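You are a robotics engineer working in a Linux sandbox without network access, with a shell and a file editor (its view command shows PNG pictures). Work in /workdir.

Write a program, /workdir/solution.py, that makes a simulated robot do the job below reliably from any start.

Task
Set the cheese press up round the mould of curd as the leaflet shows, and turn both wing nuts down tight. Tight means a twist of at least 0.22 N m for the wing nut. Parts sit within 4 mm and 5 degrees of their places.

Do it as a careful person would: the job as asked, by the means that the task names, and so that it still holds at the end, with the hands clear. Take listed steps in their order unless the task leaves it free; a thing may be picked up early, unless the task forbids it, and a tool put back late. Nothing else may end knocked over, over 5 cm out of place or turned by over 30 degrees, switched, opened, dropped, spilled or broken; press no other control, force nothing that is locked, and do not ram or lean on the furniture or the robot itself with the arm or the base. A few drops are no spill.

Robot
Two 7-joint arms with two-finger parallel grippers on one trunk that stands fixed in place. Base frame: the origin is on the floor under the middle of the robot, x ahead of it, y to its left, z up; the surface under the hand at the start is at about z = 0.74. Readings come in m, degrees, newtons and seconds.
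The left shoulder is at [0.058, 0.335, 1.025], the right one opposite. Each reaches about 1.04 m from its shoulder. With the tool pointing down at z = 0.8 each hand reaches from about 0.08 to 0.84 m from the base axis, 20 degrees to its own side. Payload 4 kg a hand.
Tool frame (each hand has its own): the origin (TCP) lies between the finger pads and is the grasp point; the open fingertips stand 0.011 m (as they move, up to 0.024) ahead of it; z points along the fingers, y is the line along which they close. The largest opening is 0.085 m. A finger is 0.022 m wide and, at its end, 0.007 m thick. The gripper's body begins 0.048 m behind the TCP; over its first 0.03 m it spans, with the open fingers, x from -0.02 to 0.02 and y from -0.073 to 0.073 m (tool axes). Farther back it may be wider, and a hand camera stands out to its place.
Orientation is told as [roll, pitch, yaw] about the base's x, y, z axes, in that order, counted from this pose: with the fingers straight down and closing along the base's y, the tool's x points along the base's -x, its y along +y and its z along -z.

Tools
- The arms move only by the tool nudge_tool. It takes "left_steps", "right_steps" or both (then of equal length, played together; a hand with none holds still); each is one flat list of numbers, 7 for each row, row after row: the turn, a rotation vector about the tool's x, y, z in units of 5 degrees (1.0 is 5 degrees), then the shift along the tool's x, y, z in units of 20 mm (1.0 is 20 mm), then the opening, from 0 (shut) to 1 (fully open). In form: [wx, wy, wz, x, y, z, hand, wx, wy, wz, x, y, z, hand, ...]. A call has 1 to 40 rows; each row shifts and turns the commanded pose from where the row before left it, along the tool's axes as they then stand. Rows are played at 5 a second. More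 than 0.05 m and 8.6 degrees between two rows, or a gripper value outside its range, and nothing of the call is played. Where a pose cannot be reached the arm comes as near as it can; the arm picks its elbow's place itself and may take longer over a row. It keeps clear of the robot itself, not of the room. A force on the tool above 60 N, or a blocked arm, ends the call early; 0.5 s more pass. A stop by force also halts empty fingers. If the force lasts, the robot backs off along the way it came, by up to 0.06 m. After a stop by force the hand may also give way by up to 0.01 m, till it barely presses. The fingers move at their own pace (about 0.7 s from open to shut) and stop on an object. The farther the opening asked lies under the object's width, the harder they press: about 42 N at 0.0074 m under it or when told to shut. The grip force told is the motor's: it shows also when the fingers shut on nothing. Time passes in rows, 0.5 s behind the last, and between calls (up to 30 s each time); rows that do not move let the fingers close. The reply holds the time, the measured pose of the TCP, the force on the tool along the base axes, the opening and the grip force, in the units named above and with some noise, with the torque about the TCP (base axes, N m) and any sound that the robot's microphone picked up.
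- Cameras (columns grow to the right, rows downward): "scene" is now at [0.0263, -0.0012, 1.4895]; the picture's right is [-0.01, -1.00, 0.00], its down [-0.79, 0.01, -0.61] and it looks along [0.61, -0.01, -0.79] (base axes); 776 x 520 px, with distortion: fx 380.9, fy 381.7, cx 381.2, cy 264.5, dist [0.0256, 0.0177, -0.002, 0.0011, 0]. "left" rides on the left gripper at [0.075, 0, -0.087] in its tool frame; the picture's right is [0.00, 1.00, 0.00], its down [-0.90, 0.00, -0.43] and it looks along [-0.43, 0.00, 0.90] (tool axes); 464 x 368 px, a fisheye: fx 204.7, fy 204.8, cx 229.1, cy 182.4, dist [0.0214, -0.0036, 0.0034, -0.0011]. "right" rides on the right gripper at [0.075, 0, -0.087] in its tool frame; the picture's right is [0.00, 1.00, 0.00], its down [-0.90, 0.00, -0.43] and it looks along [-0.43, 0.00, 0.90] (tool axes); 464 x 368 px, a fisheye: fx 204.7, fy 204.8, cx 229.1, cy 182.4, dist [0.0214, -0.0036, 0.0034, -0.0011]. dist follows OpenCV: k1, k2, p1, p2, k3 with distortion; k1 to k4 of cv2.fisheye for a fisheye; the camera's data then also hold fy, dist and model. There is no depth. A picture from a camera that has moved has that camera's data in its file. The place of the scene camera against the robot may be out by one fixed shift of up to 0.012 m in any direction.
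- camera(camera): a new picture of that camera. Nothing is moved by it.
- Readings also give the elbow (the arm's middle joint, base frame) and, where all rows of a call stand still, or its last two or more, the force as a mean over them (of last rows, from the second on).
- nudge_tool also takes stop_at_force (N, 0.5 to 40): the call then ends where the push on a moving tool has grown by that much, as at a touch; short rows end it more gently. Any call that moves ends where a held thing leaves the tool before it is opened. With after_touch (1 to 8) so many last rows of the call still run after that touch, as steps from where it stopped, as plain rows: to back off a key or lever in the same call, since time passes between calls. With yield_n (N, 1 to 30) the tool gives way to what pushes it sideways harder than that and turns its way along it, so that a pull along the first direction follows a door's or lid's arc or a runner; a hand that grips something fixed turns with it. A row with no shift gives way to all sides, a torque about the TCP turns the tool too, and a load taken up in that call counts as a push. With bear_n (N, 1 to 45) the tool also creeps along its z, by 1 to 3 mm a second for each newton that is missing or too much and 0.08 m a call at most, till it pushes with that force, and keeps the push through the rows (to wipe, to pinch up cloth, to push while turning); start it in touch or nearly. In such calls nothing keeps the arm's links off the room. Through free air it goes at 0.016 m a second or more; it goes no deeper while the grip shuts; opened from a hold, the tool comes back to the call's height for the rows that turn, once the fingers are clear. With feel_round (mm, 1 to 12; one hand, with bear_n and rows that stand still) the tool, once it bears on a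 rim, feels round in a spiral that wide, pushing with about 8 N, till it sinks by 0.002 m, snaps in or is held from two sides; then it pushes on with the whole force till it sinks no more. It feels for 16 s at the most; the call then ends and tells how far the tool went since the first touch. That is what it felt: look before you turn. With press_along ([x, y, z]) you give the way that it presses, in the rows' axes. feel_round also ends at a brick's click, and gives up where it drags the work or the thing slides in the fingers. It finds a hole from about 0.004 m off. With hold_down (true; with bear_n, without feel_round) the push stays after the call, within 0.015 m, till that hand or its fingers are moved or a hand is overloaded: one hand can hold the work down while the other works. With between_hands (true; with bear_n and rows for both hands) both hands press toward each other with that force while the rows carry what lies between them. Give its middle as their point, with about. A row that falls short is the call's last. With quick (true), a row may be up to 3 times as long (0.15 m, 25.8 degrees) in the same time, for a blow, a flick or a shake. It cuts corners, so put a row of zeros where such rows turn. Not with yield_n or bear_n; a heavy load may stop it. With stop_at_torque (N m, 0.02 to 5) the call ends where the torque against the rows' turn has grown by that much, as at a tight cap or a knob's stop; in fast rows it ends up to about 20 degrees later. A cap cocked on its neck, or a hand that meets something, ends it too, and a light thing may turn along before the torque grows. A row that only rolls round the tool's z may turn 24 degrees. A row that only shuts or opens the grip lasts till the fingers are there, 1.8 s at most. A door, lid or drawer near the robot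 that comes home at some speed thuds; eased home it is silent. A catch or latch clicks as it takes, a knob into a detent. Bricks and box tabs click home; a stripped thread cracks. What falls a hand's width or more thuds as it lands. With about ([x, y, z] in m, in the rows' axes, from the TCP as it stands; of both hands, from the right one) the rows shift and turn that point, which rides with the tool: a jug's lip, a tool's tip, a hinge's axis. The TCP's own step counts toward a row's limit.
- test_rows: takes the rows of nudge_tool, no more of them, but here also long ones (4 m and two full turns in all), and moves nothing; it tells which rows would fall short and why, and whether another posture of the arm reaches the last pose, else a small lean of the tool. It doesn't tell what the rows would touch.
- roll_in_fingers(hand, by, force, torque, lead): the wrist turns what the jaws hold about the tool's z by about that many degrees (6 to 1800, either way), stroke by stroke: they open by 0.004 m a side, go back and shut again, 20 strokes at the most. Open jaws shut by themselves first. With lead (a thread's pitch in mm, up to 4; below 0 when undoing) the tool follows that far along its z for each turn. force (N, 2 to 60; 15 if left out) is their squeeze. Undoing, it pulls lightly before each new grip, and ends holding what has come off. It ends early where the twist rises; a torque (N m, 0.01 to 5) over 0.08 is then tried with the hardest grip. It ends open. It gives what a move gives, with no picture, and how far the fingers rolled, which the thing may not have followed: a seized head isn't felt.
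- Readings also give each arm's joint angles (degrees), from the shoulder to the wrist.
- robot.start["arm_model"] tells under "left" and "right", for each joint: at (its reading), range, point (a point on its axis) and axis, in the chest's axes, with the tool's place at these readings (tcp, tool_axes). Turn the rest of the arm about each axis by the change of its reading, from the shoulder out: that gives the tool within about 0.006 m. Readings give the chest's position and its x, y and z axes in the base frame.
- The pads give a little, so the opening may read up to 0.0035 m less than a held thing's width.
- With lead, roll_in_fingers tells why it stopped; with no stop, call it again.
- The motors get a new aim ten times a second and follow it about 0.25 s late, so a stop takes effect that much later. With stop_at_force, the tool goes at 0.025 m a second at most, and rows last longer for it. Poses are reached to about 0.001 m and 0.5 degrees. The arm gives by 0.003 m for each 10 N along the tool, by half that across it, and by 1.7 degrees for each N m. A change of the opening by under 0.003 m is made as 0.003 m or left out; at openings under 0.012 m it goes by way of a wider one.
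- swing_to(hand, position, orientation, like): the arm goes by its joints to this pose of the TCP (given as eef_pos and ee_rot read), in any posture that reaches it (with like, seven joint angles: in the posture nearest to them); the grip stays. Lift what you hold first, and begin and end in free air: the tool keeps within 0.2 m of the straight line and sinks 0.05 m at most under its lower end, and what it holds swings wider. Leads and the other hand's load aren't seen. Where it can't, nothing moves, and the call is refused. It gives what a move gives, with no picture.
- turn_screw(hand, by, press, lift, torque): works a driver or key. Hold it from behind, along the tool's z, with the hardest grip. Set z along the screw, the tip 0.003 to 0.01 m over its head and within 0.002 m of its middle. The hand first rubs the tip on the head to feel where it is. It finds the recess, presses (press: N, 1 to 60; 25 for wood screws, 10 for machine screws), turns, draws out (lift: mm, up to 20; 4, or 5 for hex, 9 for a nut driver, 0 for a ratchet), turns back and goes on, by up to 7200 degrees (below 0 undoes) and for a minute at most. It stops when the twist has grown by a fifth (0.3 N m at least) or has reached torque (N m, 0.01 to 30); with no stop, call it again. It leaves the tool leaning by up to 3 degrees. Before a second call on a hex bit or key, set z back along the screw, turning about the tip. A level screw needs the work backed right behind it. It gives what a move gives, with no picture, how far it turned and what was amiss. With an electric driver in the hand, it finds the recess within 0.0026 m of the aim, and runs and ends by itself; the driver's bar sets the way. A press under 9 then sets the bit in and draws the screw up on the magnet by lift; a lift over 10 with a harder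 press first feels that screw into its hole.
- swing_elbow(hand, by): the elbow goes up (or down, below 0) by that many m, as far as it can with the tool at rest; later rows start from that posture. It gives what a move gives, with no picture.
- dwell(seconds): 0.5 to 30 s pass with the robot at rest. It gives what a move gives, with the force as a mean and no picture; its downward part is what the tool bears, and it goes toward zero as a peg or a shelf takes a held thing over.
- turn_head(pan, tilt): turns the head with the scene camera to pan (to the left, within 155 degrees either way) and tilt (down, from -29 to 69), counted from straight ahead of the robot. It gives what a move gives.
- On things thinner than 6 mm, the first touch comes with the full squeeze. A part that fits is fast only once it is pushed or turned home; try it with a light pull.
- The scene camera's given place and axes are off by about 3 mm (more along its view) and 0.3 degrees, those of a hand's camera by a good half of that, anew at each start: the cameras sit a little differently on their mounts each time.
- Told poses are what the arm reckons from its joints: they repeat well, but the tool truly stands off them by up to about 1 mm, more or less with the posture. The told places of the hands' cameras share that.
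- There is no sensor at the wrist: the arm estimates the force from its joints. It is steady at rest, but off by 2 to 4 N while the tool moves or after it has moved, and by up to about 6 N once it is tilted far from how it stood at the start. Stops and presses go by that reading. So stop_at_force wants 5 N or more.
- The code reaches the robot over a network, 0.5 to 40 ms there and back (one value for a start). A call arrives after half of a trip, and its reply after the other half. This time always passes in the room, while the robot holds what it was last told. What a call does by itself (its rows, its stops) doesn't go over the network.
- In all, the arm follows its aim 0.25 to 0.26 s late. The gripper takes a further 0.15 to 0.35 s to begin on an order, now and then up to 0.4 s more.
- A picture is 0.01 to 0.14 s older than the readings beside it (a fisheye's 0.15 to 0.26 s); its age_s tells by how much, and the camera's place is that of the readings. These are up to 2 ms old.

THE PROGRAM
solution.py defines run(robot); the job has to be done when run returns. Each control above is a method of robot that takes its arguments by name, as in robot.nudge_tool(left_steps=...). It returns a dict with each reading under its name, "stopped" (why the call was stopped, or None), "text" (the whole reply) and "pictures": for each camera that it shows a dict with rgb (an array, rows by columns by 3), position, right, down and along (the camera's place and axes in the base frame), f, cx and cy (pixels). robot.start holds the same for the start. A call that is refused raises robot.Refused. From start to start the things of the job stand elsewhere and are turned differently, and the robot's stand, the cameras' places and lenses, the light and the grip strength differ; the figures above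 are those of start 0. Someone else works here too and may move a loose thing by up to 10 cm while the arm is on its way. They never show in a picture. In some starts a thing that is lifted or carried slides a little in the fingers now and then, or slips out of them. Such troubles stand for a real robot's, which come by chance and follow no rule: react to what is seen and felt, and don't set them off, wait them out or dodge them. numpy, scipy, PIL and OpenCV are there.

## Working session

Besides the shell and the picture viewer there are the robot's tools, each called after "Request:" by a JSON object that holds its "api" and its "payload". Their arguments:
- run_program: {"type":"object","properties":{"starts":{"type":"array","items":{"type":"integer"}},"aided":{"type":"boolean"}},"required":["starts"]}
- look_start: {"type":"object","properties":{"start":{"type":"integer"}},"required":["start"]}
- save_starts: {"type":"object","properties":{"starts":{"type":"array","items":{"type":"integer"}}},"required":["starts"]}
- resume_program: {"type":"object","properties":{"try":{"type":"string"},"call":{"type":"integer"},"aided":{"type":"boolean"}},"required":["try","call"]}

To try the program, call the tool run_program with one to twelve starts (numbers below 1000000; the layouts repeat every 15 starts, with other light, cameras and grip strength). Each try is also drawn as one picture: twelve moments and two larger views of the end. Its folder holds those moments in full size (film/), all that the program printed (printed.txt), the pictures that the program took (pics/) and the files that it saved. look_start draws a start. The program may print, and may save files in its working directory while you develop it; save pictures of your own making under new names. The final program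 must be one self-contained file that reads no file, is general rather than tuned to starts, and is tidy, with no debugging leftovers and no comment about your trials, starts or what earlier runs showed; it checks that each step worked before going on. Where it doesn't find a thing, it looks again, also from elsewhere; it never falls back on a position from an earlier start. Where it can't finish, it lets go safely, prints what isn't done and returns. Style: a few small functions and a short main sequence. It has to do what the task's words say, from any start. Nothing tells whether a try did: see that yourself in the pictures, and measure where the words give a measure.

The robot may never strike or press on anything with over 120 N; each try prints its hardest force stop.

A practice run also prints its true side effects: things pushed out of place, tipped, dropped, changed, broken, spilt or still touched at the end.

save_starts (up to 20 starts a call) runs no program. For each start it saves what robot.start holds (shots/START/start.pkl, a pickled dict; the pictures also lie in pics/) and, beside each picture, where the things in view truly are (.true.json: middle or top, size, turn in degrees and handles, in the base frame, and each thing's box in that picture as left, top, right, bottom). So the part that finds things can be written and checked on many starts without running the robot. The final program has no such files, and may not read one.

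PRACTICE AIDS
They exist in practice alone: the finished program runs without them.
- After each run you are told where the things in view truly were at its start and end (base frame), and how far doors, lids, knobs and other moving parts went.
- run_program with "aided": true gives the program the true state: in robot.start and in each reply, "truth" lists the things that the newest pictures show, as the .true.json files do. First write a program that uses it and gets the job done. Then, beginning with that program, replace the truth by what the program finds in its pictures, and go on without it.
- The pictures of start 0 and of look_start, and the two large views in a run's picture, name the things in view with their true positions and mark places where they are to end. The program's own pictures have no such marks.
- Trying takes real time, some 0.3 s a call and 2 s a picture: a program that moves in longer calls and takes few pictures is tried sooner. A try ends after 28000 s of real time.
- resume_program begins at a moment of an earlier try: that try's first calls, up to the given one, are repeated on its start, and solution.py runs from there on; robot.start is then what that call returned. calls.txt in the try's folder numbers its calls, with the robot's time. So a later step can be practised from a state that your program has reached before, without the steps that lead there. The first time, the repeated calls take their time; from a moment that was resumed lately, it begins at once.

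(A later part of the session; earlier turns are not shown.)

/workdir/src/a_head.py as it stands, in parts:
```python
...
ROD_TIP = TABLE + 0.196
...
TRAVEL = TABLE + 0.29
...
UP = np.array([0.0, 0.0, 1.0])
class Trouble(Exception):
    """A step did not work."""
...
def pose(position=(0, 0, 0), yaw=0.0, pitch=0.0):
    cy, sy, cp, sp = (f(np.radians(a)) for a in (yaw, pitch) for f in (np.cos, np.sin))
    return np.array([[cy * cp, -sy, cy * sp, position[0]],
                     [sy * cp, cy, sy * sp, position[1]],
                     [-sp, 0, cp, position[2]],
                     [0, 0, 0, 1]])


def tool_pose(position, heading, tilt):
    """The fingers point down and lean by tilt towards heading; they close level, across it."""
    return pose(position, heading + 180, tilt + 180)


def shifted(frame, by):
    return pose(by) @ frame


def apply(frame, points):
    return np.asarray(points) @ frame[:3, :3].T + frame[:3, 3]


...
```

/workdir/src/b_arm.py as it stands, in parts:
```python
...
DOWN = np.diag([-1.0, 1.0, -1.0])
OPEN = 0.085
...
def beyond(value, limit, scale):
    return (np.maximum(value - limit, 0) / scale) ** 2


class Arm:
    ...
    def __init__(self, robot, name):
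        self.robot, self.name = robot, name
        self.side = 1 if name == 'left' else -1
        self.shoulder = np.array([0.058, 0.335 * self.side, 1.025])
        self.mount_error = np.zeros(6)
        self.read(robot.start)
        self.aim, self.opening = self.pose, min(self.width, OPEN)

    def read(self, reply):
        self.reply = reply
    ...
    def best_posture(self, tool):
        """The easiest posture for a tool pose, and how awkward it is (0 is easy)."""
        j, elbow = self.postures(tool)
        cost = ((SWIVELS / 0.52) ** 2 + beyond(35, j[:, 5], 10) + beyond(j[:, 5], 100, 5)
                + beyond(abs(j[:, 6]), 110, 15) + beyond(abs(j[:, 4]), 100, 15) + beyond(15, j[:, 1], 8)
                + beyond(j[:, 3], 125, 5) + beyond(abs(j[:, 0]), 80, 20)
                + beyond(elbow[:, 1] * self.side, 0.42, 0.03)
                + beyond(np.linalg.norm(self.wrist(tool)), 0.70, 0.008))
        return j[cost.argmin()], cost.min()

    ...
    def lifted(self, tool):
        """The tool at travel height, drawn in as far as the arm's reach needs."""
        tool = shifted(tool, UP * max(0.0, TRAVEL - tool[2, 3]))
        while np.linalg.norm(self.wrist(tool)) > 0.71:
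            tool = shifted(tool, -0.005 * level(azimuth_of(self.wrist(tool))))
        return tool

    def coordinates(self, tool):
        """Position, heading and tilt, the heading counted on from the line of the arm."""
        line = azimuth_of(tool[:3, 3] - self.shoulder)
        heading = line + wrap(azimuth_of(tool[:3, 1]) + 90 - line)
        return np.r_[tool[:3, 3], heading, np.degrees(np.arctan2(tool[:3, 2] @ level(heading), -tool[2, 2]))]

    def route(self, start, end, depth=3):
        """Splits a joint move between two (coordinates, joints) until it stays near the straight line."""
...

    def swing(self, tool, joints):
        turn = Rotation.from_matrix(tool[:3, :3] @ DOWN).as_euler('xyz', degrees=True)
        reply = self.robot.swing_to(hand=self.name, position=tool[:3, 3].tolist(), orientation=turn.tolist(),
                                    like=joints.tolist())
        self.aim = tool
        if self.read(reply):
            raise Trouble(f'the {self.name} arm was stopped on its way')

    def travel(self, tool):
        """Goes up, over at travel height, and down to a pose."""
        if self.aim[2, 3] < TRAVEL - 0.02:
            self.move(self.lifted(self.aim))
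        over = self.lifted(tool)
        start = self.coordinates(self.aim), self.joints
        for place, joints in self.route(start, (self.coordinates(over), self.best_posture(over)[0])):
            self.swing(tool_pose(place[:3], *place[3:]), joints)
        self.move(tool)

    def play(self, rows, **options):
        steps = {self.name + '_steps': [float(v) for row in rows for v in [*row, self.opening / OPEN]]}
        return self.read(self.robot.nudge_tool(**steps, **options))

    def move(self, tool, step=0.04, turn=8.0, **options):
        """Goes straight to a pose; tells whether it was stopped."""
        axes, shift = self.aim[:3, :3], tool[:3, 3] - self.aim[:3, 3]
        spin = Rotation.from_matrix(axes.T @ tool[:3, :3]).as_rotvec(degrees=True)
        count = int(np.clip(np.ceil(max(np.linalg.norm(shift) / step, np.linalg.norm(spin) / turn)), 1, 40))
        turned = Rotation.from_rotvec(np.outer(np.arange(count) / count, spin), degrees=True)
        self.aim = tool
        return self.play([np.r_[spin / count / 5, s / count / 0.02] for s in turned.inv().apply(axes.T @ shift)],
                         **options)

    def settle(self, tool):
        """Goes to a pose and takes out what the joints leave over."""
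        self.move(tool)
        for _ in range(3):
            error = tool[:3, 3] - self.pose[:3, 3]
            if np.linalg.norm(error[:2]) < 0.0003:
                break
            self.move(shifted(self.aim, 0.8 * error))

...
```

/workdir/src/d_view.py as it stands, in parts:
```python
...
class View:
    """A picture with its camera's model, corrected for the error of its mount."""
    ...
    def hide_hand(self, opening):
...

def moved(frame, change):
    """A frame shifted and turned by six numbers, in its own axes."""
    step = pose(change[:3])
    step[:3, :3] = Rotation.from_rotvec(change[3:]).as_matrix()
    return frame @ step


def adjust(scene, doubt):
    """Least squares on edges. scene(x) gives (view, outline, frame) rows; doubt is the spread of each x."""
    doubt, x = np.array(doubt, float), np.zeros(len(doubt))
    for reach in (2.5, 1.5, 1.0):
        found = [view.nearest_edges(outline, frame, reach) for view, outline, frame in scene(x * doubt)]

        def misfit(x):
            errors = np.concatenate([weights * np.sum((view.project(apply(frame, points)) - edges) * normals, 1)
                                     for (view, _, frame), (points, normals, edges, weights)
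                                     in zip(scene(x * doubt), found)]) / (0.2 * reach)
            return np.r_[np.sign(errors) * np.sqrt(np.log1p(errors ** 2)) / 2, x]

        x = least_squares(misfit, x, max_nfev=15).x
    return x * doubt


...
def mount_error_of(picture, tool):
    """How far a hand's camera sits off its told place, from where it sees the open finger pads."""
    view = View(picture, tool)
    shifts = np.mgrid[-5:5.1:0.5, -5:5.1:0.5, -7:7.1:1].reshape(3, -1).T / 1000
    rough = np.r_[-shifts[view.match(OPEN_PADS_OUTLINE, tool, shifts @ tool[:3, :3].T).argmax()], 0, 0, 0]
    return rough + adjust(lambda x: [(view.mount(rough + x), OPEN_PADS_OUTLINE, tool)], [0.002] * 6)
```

```bash
cd /workdir && grep dM runs/012_start1/printed.txt | cut -c1-120 | tail -50; grep -v dM runs/012_start1/printed.txt | cut -c1-200 | tail -40
```

```text
12 174 dM 0.03 m -0.01 w 0.0229 hand -114.0 -75.0 [0.922, 0.944] bar 90.0 1 [0.61, 0.001, 0.909] [-0.1 -1.4  1.2] None
12 189 dM 0.01 m -0.05 w 0.0223 hand -128.7 -91.0 [0.922, 0.944] bar 90.0 1 [0.61, 0.001, 0.909] [-0.6 -0.8  0.3] None
12 204 dM 0.03 m -0.04 w 0.0223 hand -143.7 -105.0 [0.922, 0.944] bar 90.0 1 [0.61, 0.001, 0.909] [ 0.1 -0.6  0.9] None
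12 219 dM 0.01 m 0.07 w 0.0229 hand -158.8 -120.0 [0.922, 0.944] bar 90.0 1 [0.609, 0.001, 0.909] [-0.6 -0.6  0. ] None
13 39 dM -0.03 m 0.0 w 0.022 hand 21.1 -121.0 [0.922, 0.944] bar 90.0 1 [0.609, 0.001, 0.909] [-0.7 -0.3  0.6] None
13 54 dM 0.0 m 0.05 w 0.0223 hand 6.0 -136.0 [0.922, 0.944] bar 90.0 1 [0.61, 0.001, 0.909] [ 0.  -1.1  1.1] None
13 69 dM -0.01 m -0.1 w 0.0229 hand -8.7 -150.0 [0.921, 0.943] bar 90.0 1 [0.609, 0.001, 0.909] [-0.2  0.2  1.5] None
13 84 dM 0.02 m 0.08 w 0.022 hand -24.0 -166.0 [0.921, 0.943] bar 90.0 1 [0.609, 0.001, 0.909] [-0.3 -0.5  0.6] None
13 99 dM -0.02 m 0.06 w 0.0223 hand -38.7 180.0 [0.921, 0.943] bar 90.0 1 [0.609, 0.001, 0.909] [ 0.6 -1.5  0.4] None
13 114 dM 0.07 m 0.14 w 0.0229 hand -53.7 165.0 [0.921, 0.943] bar 90.0 1 [0.609, 0.001, 0.909] [-0.1 -1.3  0.4] None
13 129 dM 0.02 m 0.07 w 0.022 hand -69.0 149.0 [0.921, 0.943] bar 90.0 1 [0.609, 0.001, 0.909] [ 0.8 -0.4  0.3] None
13 144 dM 0.04 m 0.05 w 0.0223 hand -83.8 134.0 [0.921, 0.943] bar 90.0 1 [0.609, 0.001, 0.909] [ 0.6 -1.   0.2] None
13 159 dM 0.01 m -0.11 w 0.0223 hand -98.8 120.0 [0.921, 0.943] bar 90.0 1 [0.609, 0.001, 0.909] [ 1.3 -1.4  0.2] None
13 174 dM 0.01 m -0.21 w 0.0229 hand -113.9 105.0 [0.921, 0.943] bar 90.0 2 [0.609, 0.001, 0.909] [-0.2 -1.   1. ] None
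13 189 dM 0.0 m -0.18 w 0.022 hand -128.9 89.0 [0.921, 0.943] bar 90.0 2 [0.609, 0.001, 0.909] [ 0.3 -0.7  0.7] None
13 204 dM 0.03 m 0.01 w 0.0223 hand -144.0 74.0 [0.921, 0.943] bar 90.0 2 [0.609, 0.001, 0.909] [-0.2 -1.5  1.4] None
13 219 dM 0.02 m -0.08 w 0.0229 hand -159.0 60.0 [0.921, 0.943] bar 90.0 2 [0.609, 0.001, 0.909] [-0.5 -0.8  0.6] None
14 39 dM 0.0 m -0.1 w 0.022 hand 21.1 59.0 [0.921, 0.943] bar 90.0 2 [0.609, 0.001, 0.909] [-0.7 -1.1 -0.1] None
14 54 dM 0.03 m -0.09 w 0.0223 hand 6.1 45.0 [0.921, 0.943] bar 90.0 2 [0.609, 0.001, 0.909] [ 0.1 -1.3  0.7] None
14 69 dM -0.02 m 0.0 w 0.022 hand -8.8 26.0 [0.921, 0.943] bar 90.0 2 [0.609, 0.001, 0.909] [0.4 0.  0.7] None
14 84 dM -0.04 m -0.08 w 0.0229 hand -23.3 11.0 [0.921, 0.943] bar 90.0 2 [0.609, 0.001, 0.909] [-0.5 -1.1  1.6] None
14 99 dM 0.56 m 0.57 w 0.0259 hand -38.3 6.0 [0.921, 0.943] bar 90.0 2 [0.609, 0.001, 0.909] [-0.2 -1.   0.5] None
10 39 dM 0.03 m -0.02 w 0.0223 hand 50.0 84.0 [0.923, 0.946] bar 90.0 1 [0.609, 0.001, 0.908] [ 1.5  1.  -0.5] None
10 54 dM 0.09 m -0.1 w 0.0229 hand 34.9 74.0 [0.923, 0.945] bar 90.0 1 [0.609, 0.001, 0.908] [ 3.  -0.1  1.7] None
10 69 dM 0.01 m 0.11 w 0.022 hand 20.1 57.0 [0.923, 0.945] bar 90.0 1 [0.609, 0.001, 0.908] [ 1.9  1.1 -0.2] None
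10 84 dM 0.0 m -0.06 w 0.0223 hand 4.8 36.0 [0.923, 0.945] bar 90.0 1 [0.609, 0.001, 0.908] [1.1 0.5 0.7] None
10 99 dM -0.06 m -0.13 w 0.0229 hand -9.9 29.0 [0.923, 0.945] bar 90.0 1 [0.609, 0.001, 0.908] [-0.2  0.1 -0.2] None
10 114 dM 0.01 m -0.01 w 0.022 hand -25.0 13.0 [0.923, 0.945] bar 90.0 1 [0.609, 0.001, 0.908] [ 0.2 -0.6  0.8] None
10 129 dM 0.02 m -0.02 w 0.022 hand -39.9 -2.0 [0.923, 0.945] bar 90.0 1 [0.609, 0.001, 0.908] [ 1.8 -0.1  0.7] None
10 144 dM -0.05 m -0.08 w 0.0223 hand -55.1 -17.0 [0.923, 0.945] bar 90.0 1 [0.609, 0.0, 0.908] [ 2.2 -0.9  0. ] None
10 159 dM 0.09 m 0.19 w 0.022 hand -70.2 -33.0 [0.923, 0.945] bar 90.0 1 [0.609, 0.0, 0.908] [-0.2  0.2  2.2] None
10 174 dM 0.06 m -0.07 w 0.0223 hand -84.8 -46.0 [0.923, 0.945] bar 89.0 1 [0.609, 0.0, 0.908] [-0.2  0.4  1.5] None
10 189 dM -0.04 m -0.12 w 0.0311 hand -99.9 -62.0 [0.923, 0.945] bar 89.0 1 [0.609, 0.0, 0.908] [-0.5  0.5  0.1] None
10 204 dM -0.07 m -0.11 w 0.0216 hand -114.8 -81.0 [0.923, 0.945] bar 89.0 1 [0.609, 0.0, 0.908] [0.1 0.1 0.9] None
10 219 dM 0.03 m -0.21 w 0.0223 hand -130.0 -97.0 [0.923, 0.945] bar 89.0 1 [0.609, 0.0, 0.908] [1.5 0.1 2.7] None
11 39 dM 0.01 m -0.19 w 0.0223 hand 50.0 -97.0 [0.923, 0.945] bar 89.0 1 [0.609, 0.0, 0.908] [ 2.1 -1.4  0.8] None
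11 54 dM -0.01 m 0.08 w 0.0223 hand 35.2 -110.0 [0.923, 0.945] bar 89.0 1 [0.609, 0.0, 0.908] [0.9 0.  1.9] None
11 69 dM 0.02 m -0.23 w 0.0216 hand 20.0 -126.0 [0.923, 0.945] bar 89.0 1 [0.609, 0.0, 0.908] [ 0.2 -1.2  0.3] None
11 84 dM 0.08 m 0.07 w 0.0239 hand 4.9 -141.0 [0.923, 0.945] bar 89.0 1 [0.609, 0.0, 0.908] [ 1.  -0.2  0.1] None
11 99 dM 0.19 m 0.07 w 0.0239 hand -10.3 -155.0 [0.923, 0.945] bar 89.0 1 [0.609, 0.0, 0.908] [1.7 0.4 1.3] None
11 114 dM 0.01 m 0.0 w 0.0223 hand -25.0 -171.0 [0.923, 0.945] bar 89.0 1 [0.609, 0.0, 0.908] [ 1.6  0.8 -0.3] None
11 129 dM -0.08 m -0.02 w 0.022 hand -40.2 175.0 [0.922, 0.945] bar 89.0 1 [0.609, 0.0, 0.908] [1.9 0.1 0.7] None
11 144 dM 0.02 m 0.01 w 0.0216 hand -54.8 159.0 [0.922, 0.944] bar 89.0 1 [0.609, 0.0, 0.908] [1.8 0.6 1.5] None
11 159 dM 0.0 m -0.06 w 0.0236 hand -70.1 143.0 [0.922, 0.944] bar 89.0 1 [0.609, 0.0, 0.908] [0.9 0.4 1.5] None
11 174 dM 0.0 m -0.01 w 0.0223 hand -85.1 130.0 [0.922, 0.944] bar 89.0 1 [0.609, 0.0, 0.908] [0.9 1.2 1.6] None
11 189 dM 0.0 m 0.05 w 0.0223 hand -100.0 115.0 [0.922, 0.944] bar 89.0 0 [0.609, 0.0, 0.908] [ 0.2 -0.1  1.6] None
11 204 dM 0.0 m 0.09 w 0.022 hand -114.8 100.0 [0.922, 0.944] bar 89.0 0 [0.609, 0.0, 0.908] [1.1 0.8 0.7] None
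11 219 dM -0.09 m -0.01 w 0.0229 hand -130.0 89.0 [0.922, 0.944] bar 89.0 0 [0.609, 0.0, 0.908] [1.7 1.9 0.3] None
12 39 dM 0.09 m 0.03 w 0.0229 hand 50.0 89.0 [0.922, 0.944] bar 89.0 0 [0.609, 0.0, 0.908] [0.1 0.1 1.5] None
12 54 dM 0.35 m 0.84 w 0.0292 hand 37.1 85.0 [0.922, 0.944] bar 86.0 0 [0.613, 0.002, 0.908] [-4.1  3.5  0.1] None
6 ('wing nut', [0.61, -0.088, 0.936], -91.0, 0, [0.925, 0.947]) 1167.1
7 ('wing nut', [0.61, -0.088, 0.936], 90.0, 0, [0.925, 0.947]) 1177.7
8 ('wing nut', [0.61, -0.088, 0.935], -100.0, 0, [0.924, 0.946]) 1190.0
9 ('wing nut', [0.609, -0.088, 0.934], 84.0, 0, [0.923, 0.946]) 1202.3
time_s: 1392.6
left_eef_pos: [0.3603, 0.4199, 1.0299]
left_ee_rot: [-0.1, 0.0, -165.0]
left_force: [0.6, -0.2, -0.1]
left_mean force: [0.58, -0.27, -0.06]
left_moment: [0.13, -0.16, -0.03]
left_grip_width: 0.05
left_grip_force: 0.0
left_joint angles: [64.1, 8.6, 92.0, 108.9, -9.0, 71.6, 15.8]
left_elbow: [0.1009, 0.273, 1.44]
right_eef_pos: [0.608, -0.0856, 0.952]
right_ee_rot: [0.0, 0.0, -143.9]
right_force: [0.2, 0.3, -0.1]
right_mean force: [-0.03, 0.66, -0.05]
right_moment: [-0.25, 0.19, 0.01]
right_grip_width: 0.0508
right_grip_force: 0.1
right_joint angles: [-0.3, 62.3, -77.3, 56.6, 60.1, 95.4, -18.5]
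right_elbow: [0.4289, -0.3419, 1.2258]
right joints allow a turn about the tool's z of: [170.0, -200.0]
chest position: [0.0001, -0.0001, 1.0248]
chest axes: [[1.0, 0.0, 0.0], [0.0, 1.0, 0.0], [0.0, 0.0, 1.0]]
head pan, tilt: [-3.3, 52.8]
    ('whey dish', [0.614, 0.002, 0.779], -120.0, 0, [0.769, 0.79])
    ('cheese mould', [0.613, 0.002, 0.803], -75.0, 0, [0.773, 0.833])
    ('yellow pressing disc', [0.614, 0.002, 0.822], -78.0, 0, [0.807, 0.838])
    ('red pusher block', [0.615, 0.001, 0.835], 161.0, 0, [0.817, 0.853])
    ('wooden pressing bar', [0.613, 0.002, 0.862], 86.0, 0, [0.852, 0.871])
    ('metal top bar', [0.613, 0.002, 0.908], 86.0, 0, [0.902, 0.913])
    ('spring', [0.618, 0.09, 0.886], -77.0, 0, [0.87, 0.902])
    ('brass collar', [0.618, 0.09, 0.916], -110.0, 0, [0.912, 0.921])
    ('spring', [0.607, -0.086, 0.887], -80.0, 0, [0.871, 0.903])
    ('brass collar', [0.607, -0.086, 0.918], 11.0, 0, [0.913, 0.922])
    ('wing nut', [0.619, 0.09, 0.932], 3.0, 0, [0.921, 0.943])
    ('wing nut', [0.608, -0.086, 0.933], 85.0, 0, [0.922, 0.944])
    ('cheese press base', [0.613, 0.002, 0.838], -94.0, 0, [0.74, 0.936])
```

```bash
cd /workdir && for r in 007_start0 008_start0 009_start0 009_start1 011_start1; do echo "== $r"; grep -c . runs/$r/printed.txt; grep -c roll_in runs/$r/calls.txt; done; grep -i -E "roll|twist" runs/*/printed.txt | cut -c1-330 | head -12; cut -c1-150 runs/011_start1/printed.txt | tail -30
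```

```text
== 007_start0
60
0
== 008_start0
50
0
== 009_start0
15
0
== 009_start1
15
0
== 011_start1
59
0
      ('wing nut', [0.61, -0.088, 0.94], -93.0, 0, [0.929, 0.951]) dM -0.04 None
      released dM 0.01
turn1 right t 687.1 p [ 0.6097 -0.0874  0.957 ] err [-0.3  0.6  0.4] F [ 0.8 -1.4  0. ] M [-0.05  0.17  0.16] w 0.022 j [  47.   52.   59.   58.  -42.
      ('wing nut', [0.61, -0.088, 0.939], 88.0, 0, [0.928, 0.95]) dM 0.01 None
      released dM 0.09
turn2 right t 697.8 p [ 0.6096 -0.0881  0.9565] err [-0.4 -0.1  0.5] F [ 0.7 -1.4  0.2] M [ 0.   -0.02 -0.09] w 0.0223 j [  46.   52.   57.   59.  -41
      ('wing nut', [0.61, -0.088, 0.939], -92.0, 0, [0.928, 0.95]) dM -0.23 None
      released dM 0.03
turn3 right t 709.6 p [ 0.6099 -0.0875  0.9564] err [-0.1  0.5  1. ] F [ 1.3 -1.1  1. ] M [-0.19  0.16  0.09] w 0.0229 j [  48.   54.   64.   59.  -47
      ('wing nut', [0.61, -0.088, 0.938], 89.0, 0, [0.927, 0.949]) dM 0.11 None
      released dM 0.03
turn4 right t 720.6 p [ 0.6099 -0.088   0.9558] err [-0.1  0.   1. ] F [ 1.8 -1.7  0.5] M [ 0.    0.35 -0.02] w 0.022 j [  46.   52.   57.   59.  -41.
      ('wing nut', [0.61, -0.088, 0.938], -92.0, 0, [0.927, 0.949]) dM -0.07 None
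      released dM 0.04
turn5 right t 728.2 p [ 0.6091 -0.0868  0.9545] err [0. 0. 0.] F [ 0.  -0.5  0.8] M [-0.13  0.02 -0.08] w 0.022 j [  5.  53. -51.  56.  38.  86.  25.]
      ('wing nut', [0.61, -0.088, 0.938], -92.0, 0, [0.927, 0.949]) dM 0.05 stopped in row 2 (right hand): the torque grew by the amount asked; the co
      released dM 0.01
    ('whey dish', [0.611, 0.001, 0.78], -117.0, 0, [0.77, 0.79])
    ('cheese mould', [0.61, 0.0, 0.804], -72.0, 0, [0.774, 0.834])
    ('yellow pressing disc', [0.611, 0.001, 0.823], -75.0, 0, [0.808, 0.839])
    ('red pusher block', [0.612, 0.001, 0.836], 165.0, 0, [0.818, 0.854])
    ('wooden pressing bar', [0.611, 0.001, 0.863], 90.0, 0, [0.854, 0.872])
    ('metal top bar', [0.61, 0.001, 0.909], 90.0, 0, [0.904, 0.914])
    ('spring', [0.61, 0.088, 0.888], -74.0, 0, [0.872, 0.904])
    ('brass collar', [0.61, 0.089, 0.918], -105.0, 0, [0.914, 0.923])
    ('spring', [0.61, -0.088, 0.888], -76.0, 0, [0.872, 0.904])
    ('brass collar', [0.61, -0.087, 0.918], 17.0, 0, [0.914, 0.923])
    ('wing nut', [0.61, 0.088, 0.939], 59.0, 0, [0.928, 0.95])
    ('wing nut', [0.61, -0.088, 0.938], -92.0, 0, [0.927, 0.949])
    ('cheese press base', [0.61, 0.0, 0.838], -90.0, 0, [0.74, 0.936])
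```

```bash
cd /workdir && python3 - <<'EOF'
import re
p='src/b_arm.py'; s=open(p).read()
s=s.replace("""        self.mount_error = np.zeros(6)
        self.read(robot.start)
        self.aim, self.opening = self.pose, min(self.width, OPEN)
""","""        self.read(robot.start)
        self.aim, self.opening, self.parked = self.pose, OPEN, False
        self.mount_error = mount_error_of(robot.start['pictures'][name], self.pose)
""")
s=s.replace("""                + beyond(elbow[:, 1] * self.side, 0.42, 0.03)
""","""                + beyond(elbow[:, 1] * self.side, 0.42, 0.03) + beyond(-tool[1, 3] * self.side, 0.15, 0.03)
""")
a=s.index("    def swing(self")
s=s[:a]+'''    def swing(self, tool, joints):
        turn = Rotation.from_matrix(tool[:3, :3] @ DOWN).as_euler('xyz', degrees=True)
        try:
            reply = self.robot.swing_to(hand=self.name, position=tool[:3, 3].tolist(), orientation=turn.tolist(),
                                        like=joints.tolist())
        except self.robot.Refused:
            return self.move(tool)
        self.aim = tool
        if self.read(reply):
            raise Trouble(f'the {self.name} arm was stopped on its way')

    def rise(self):
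        """Goes straight up to travel height."""
        if self.aim[2, 3] < ROD_TIP + 0.03:
            self.move(shifted(self.aim, UP * 0.04), step=0.015)
        if self.aim[2, 3] < TRAVEL - 0.02:
            self.move(self.lifted(self.aim))

    def travel(self, tool):
        """Goes up, over at travel height, and down to a pose."""
        self.parked = False
        self.rise()
        over = self.lifted(tool)
        start = self.coordinates(self.aim), self.joints
        for place, joints in self.route(start, (self.coordinates(over), self.best_posture(over)[0])):
            self.swing(tool_pose(place[:3], *place[3:]), joints)
        self.move(tool, step=0.025)

    def park(self):
        if not self.parked:
            self.travel(tool_pose([0.36, 0.42 * self.side, TRAVEL], 15 * self.side, 0))
            self.parked = True

    def play(self, rows, **stops):
        """Tells whether one of the stops that were asked for ended the rows; any other stop is trouble."""
        steps = {self.name + '_steps': [float(v) for row in rows for v in [*row, self.opening / OPEN]]}
        stopped = self.read(self.robot.nudge_tool(**steps, **stops))
        if stopped and not stops:
            raise Trouble(f'the {self.name} arm was stopped: {stopped}')
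        return bool(stopped)

    def move(self, tool, step=0.04, **stops):
        """Goes straight to a pose."""
        axes, shift = self.aim[:3, :3], tool[:3, 3] - self.aim[:3, 3]
        spin = Rotation.from_matrix(axes.T @ tool[:3, :3]).as_rotvec(degrees=True)
        count = int(np.clip(np.ceil(max(np.linalg.norm(shift) / step, np.linalg.norm(spin) / 8)), 1, 40))
        turned = Rotation.from_rotvec(np.outer(np.arange(count) / count, spin), degrees=True)
        self.aim = tool
        return self.play([np.r_[spin / count / 5, s / count / 0.02] for s in turned.inv().apply(axes.T @ shift)],
                         **stops)

    def roll(self, degrees, step, **stops):
        """Turns about the tool's z."""
        count = int(np.clip(np.ceil(abs(degrees) / step), 1, 40))
        self.aim = self.aim @ pose(yaw=degrees)
        return self.play([[0, 0, degrees / count / 5, 0, 0, 0]] * count, **stops)

    def settle(self, tool):
        """Goes to a pose and takes out what the joints leave over."""
        self.move(tool, step=0.015)
        for _ in range(3):
            shift = tool[:3, 3] - self.pose[:3, 3]
            turn = Rotation.from_matrix(self.pose[:3, :3].T @ tool[:3, :3]).as_rotvec()
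            if np.linalg.norm(shift[:2]) < 0.0003 and np.linalg.norm(turn) < 0.004:
                break
            self.move(shifted(moved(self.aim, np.r_[0, 0, 0, 0.8 * turn]), 0.8 * shift))

    def lower(self, height):
        """Goes gently down to a height or to a touch, which it feels for twice. Gives how far short it ends."""
        end, touch = shifted(self.aim, UP * (height - self.pose[2, 3])), np.inf
        while self.move(end, step=0.002, stop_at_force=6) and self.pose[2, 3] < touch - 0.002:
            touch = self.pose[2, 3]
            self.move(shifted(end, UP * (touch + 0.002 - height)))
        return self.pose[2, 3] - height

    def grip(self, opening):
        self.opening = opening
        self.play([np.zeros(6)])

    def has(self, kind):
        return self.opening == 0 and max(0.001, kind.width - 0.004) < self.width < kind.width + 0.004

    def rest(self):
        self.read(self.robot.dwell(seconds=0.6))

    def look(self):
        self.rest()
        view = View(self.robot.camera(camera=self.name)['pictures'][self.name], self.pose, self.mount_error)
        view.hide_hand(self.width)
        return view
'''
open(p,'w').write(s)

p='src/d_view.py'; s=open(p).read()
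m=s[s.index("def moved("):s.index("def adjust(")]
s=s.replace(m,'')
open(p,'w').write(s)
p='src/a_head.py'; s=open(p).read()
s=s.replace("def apply(frame",m+"def apply(frame")
open(p,'w').write(s)
EOF
grep -n "stopped" runs/010_start1/printed.txt | head -3; grep -E "^down" runs/010_start1/printed.txt | cut -c1-220 | head -20; grep -E "depth vs" runs/010_start1/printed.txt | cut -c1-120; head -5 runs/010_start1/calls.txt
```

```text
20:down left t 113.7 p [ 0.674  -0.0082  0.8054] err [0. 0. 0.] F [-1.4 -1.5  2.8] M [ 0.48 -0.35  0.02] w 0.0036 j [ 16.  67.  -3.  44. -27.  71.  98.] stopped in row 11 (left hand): the force on the tool changed
33:down right t 159.0 p [ 0.5636 -0.0041  0.842 ] err [0. 0. 0.] F [ 0.7  1.6 -1.1] M [-0.39  0.24  0.14] w 0.0049 j [ 24.  46.  -2.  79. -16.  50.  74.] stopped in row 11 (right hand): the force on the tool change
46:down right t 192.5 p [0.6062 0.0016 0.8476] err [0. 0. 0.] F [ 0.  -0.4  1.3] M [-0.29  0.05  0.09] w 0.0212 j [ 42.  44.   5.  86.  23.  32. -56.] stopped in row 18 (right hand): the force on the tool change
down left t 113.7 p [ 0.674  -0.0082  0.8054] err [0. 0. 0.] F [-1.4 -1.5  2.8] M [ 0.48 -0.35  0.02] w 0.0036 j [ 16.  67.  -3.  44. -27.  71.  98.] stopped in row 11 (left hand): the force on the tool changed
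down right t 159.0 p [ 0.5636 -0.0041  0.842 ] err [0. 0. 0.] F [ 0.7  1.6 -1.1] M [-0.39  0.24  0.14] w 0.0049 j [ 24.  46.  -2.  79. -16.  50.  74.] stopped in row 11 (right hand): the force on the tool change
down right t 192.5 p [0.6062 0.0016 0.8476] err [0. 0. 0.] F [ 0.  -0.4  1.3] M [-0.29  0.05  0.09] w 0.0212 j [ 42.  44.   5.  86.  23.  32. -56.] stopped in row 18 (right hand): the force on the tool change
down right t 220.9 p [0.6077 0.0012 0.8546] err [0. 0. 0.] F [ 1.4 -1.1  2.2] M [-0.26  0.14  0.16] w 0.0403 j [ 41.  43.   5.  86.  22.  33. -55.] stopped in row 17 (right hand): the force on the tool change
down right t 254.8 p [ 0.6103 -0.0032  0.8829] err [0. 0. 0.] F [0.1 0.7 1.7] M [-0.48 -0.23 -0.05] w 0.034 j [ 21.  47.  -1.  68. -21.  58.  78.] stopped in row 40 (right hand): the force on the tool change
down left t 305.4 p [0.6108 0.093  0.9056] err [0. 0. 0.] F [-0.2 -1.8  2.6] M [ 0.51 -0.01  0.15] w 0.0187 j [  9.  47.  -3.  67. -24.  70. 103.] stopped in row 38 (left hand): the force on the tool changed
down right t 351.2 p [ 0.6098 -0.0906  0.9061] err [0. 0. 0.] F [-0.2 -0.3  2.8] M [-0.3  -0.24 -0.11] w 0.0193 j [  9.  42.  -3.  76. -26.  59.  92.] stopped in row 38 (right hand): the force on the tool change
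down right t 379.5 p [ 0.6096 -0.0034  0.931 ] err [0. 0. 0.] F [-0.8  1.   2.5] M [-0.62 -0.08  0.17] w 0.0281 j [ 21.  45.  -2.  65. -19.  64.  75.] stopped in row 21 (right hand): the force on the tool change
down left t 424.0 p [0.6112 0.0946 0.9401] err [0. 0. 0.] F [ 0.1 -2.   1.1] M [ 0.44 -0.18  0.08] w 0.0209 j [  9.  45.  -3.  64. -24.  74. 101.] stopped in row 18 (left hand): the force on the tool changed
down right t 469.1 p [ 0.6106 -0.092   0.9389] err [0. 0. 0.] F [0.4 1.6 1.6] M [-0.79 -0.07 -0.01] w 0.0212 j [  9.  40.  -4.  73. -25.  63.  89.] stopped in row 18 (right hand): the force on the tool change
down left t 539.1 p [0.6118 0.0918 0.9583] err [0. 0. 0.] F [-0.9 -1.2  3.2] M [ 0.55 -0.41  0.04] w 0.0167 j [ 12.  48.  -2.  52. -18.  85. 108.] stopped in row 9 (left hand): the force on the tool changed 
down right t 610.6 p [ 0.6099 -0.0888  0.9568] err [0. 0. 0.] F [-0.3 -0.5  1. ] M [-0.39 -0.02  0.02] w 0.0167 j [ 19.  41.   0.  64. -10.  72.  74.] stopped in row 9 (right hand): the force on the tool changed
    depth vs plan -0.3 ('whey dish', [0.612, 0.001, 0.784], -117.0, 3, [0.769, 0.798])
    depth vs plan 0.6 ('cheese mould', [0.61, 0.0, 0.804], -72.0, 0, [0.774, 0.834])
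    depth vs plan -0.1 ('yellow pressing disc', [0.611, 0.001, 0.823], -75.0, 0, [0.808, 0.839])
    depth vs plan 1.7 ('red pusher block', [0.612, 0.001, 0.836], 164.0, 0, [0.818, 0.854])
    depth vs plan 2.2 ('wooden pressing bar', [0.611, 0.0, 0.863], 90.0, 0, [0.854, 0.872])
    depth vs plan -3.1 ('spring', [0.609, 0.086, 0.883], -75.0, 0, [0.867, 0.899])
    depth vs plan -2.6 ('spring', [0.61, -0.086, 0.883], -75.0, 0, [0.867, 0.899])
    depth vs plan 1.6 ('metal top bar', [0.61, 0.0, 0.909], 90.0, 0, [0.904, 0.914])
    depth vs plan 0.2 ('brass collar', [0.61, 0.088, 0.917], -105.0, 0, [0.912, 0.921])
    depth vs plan -1.0 ('brass collar', [0.611, -0.088, 0.916], 16.0, 2, [0.911, 0.921])
    depth vs plan -0.4 ('wing nut', [0.61, 0.088, 0.941], 60.0, 0, [0.93, 0.952])
    depth vs plan -1.2 ('wing nut', [0.61, -0.088, 0.941], 89.0, 0, [0.93, 0.952])
1 4.0 s swing_to
2 6.9 s swing_to
3 7.6 s nudge_tool
4 11.8 s swing_to
5 15.7 s swing_to
```

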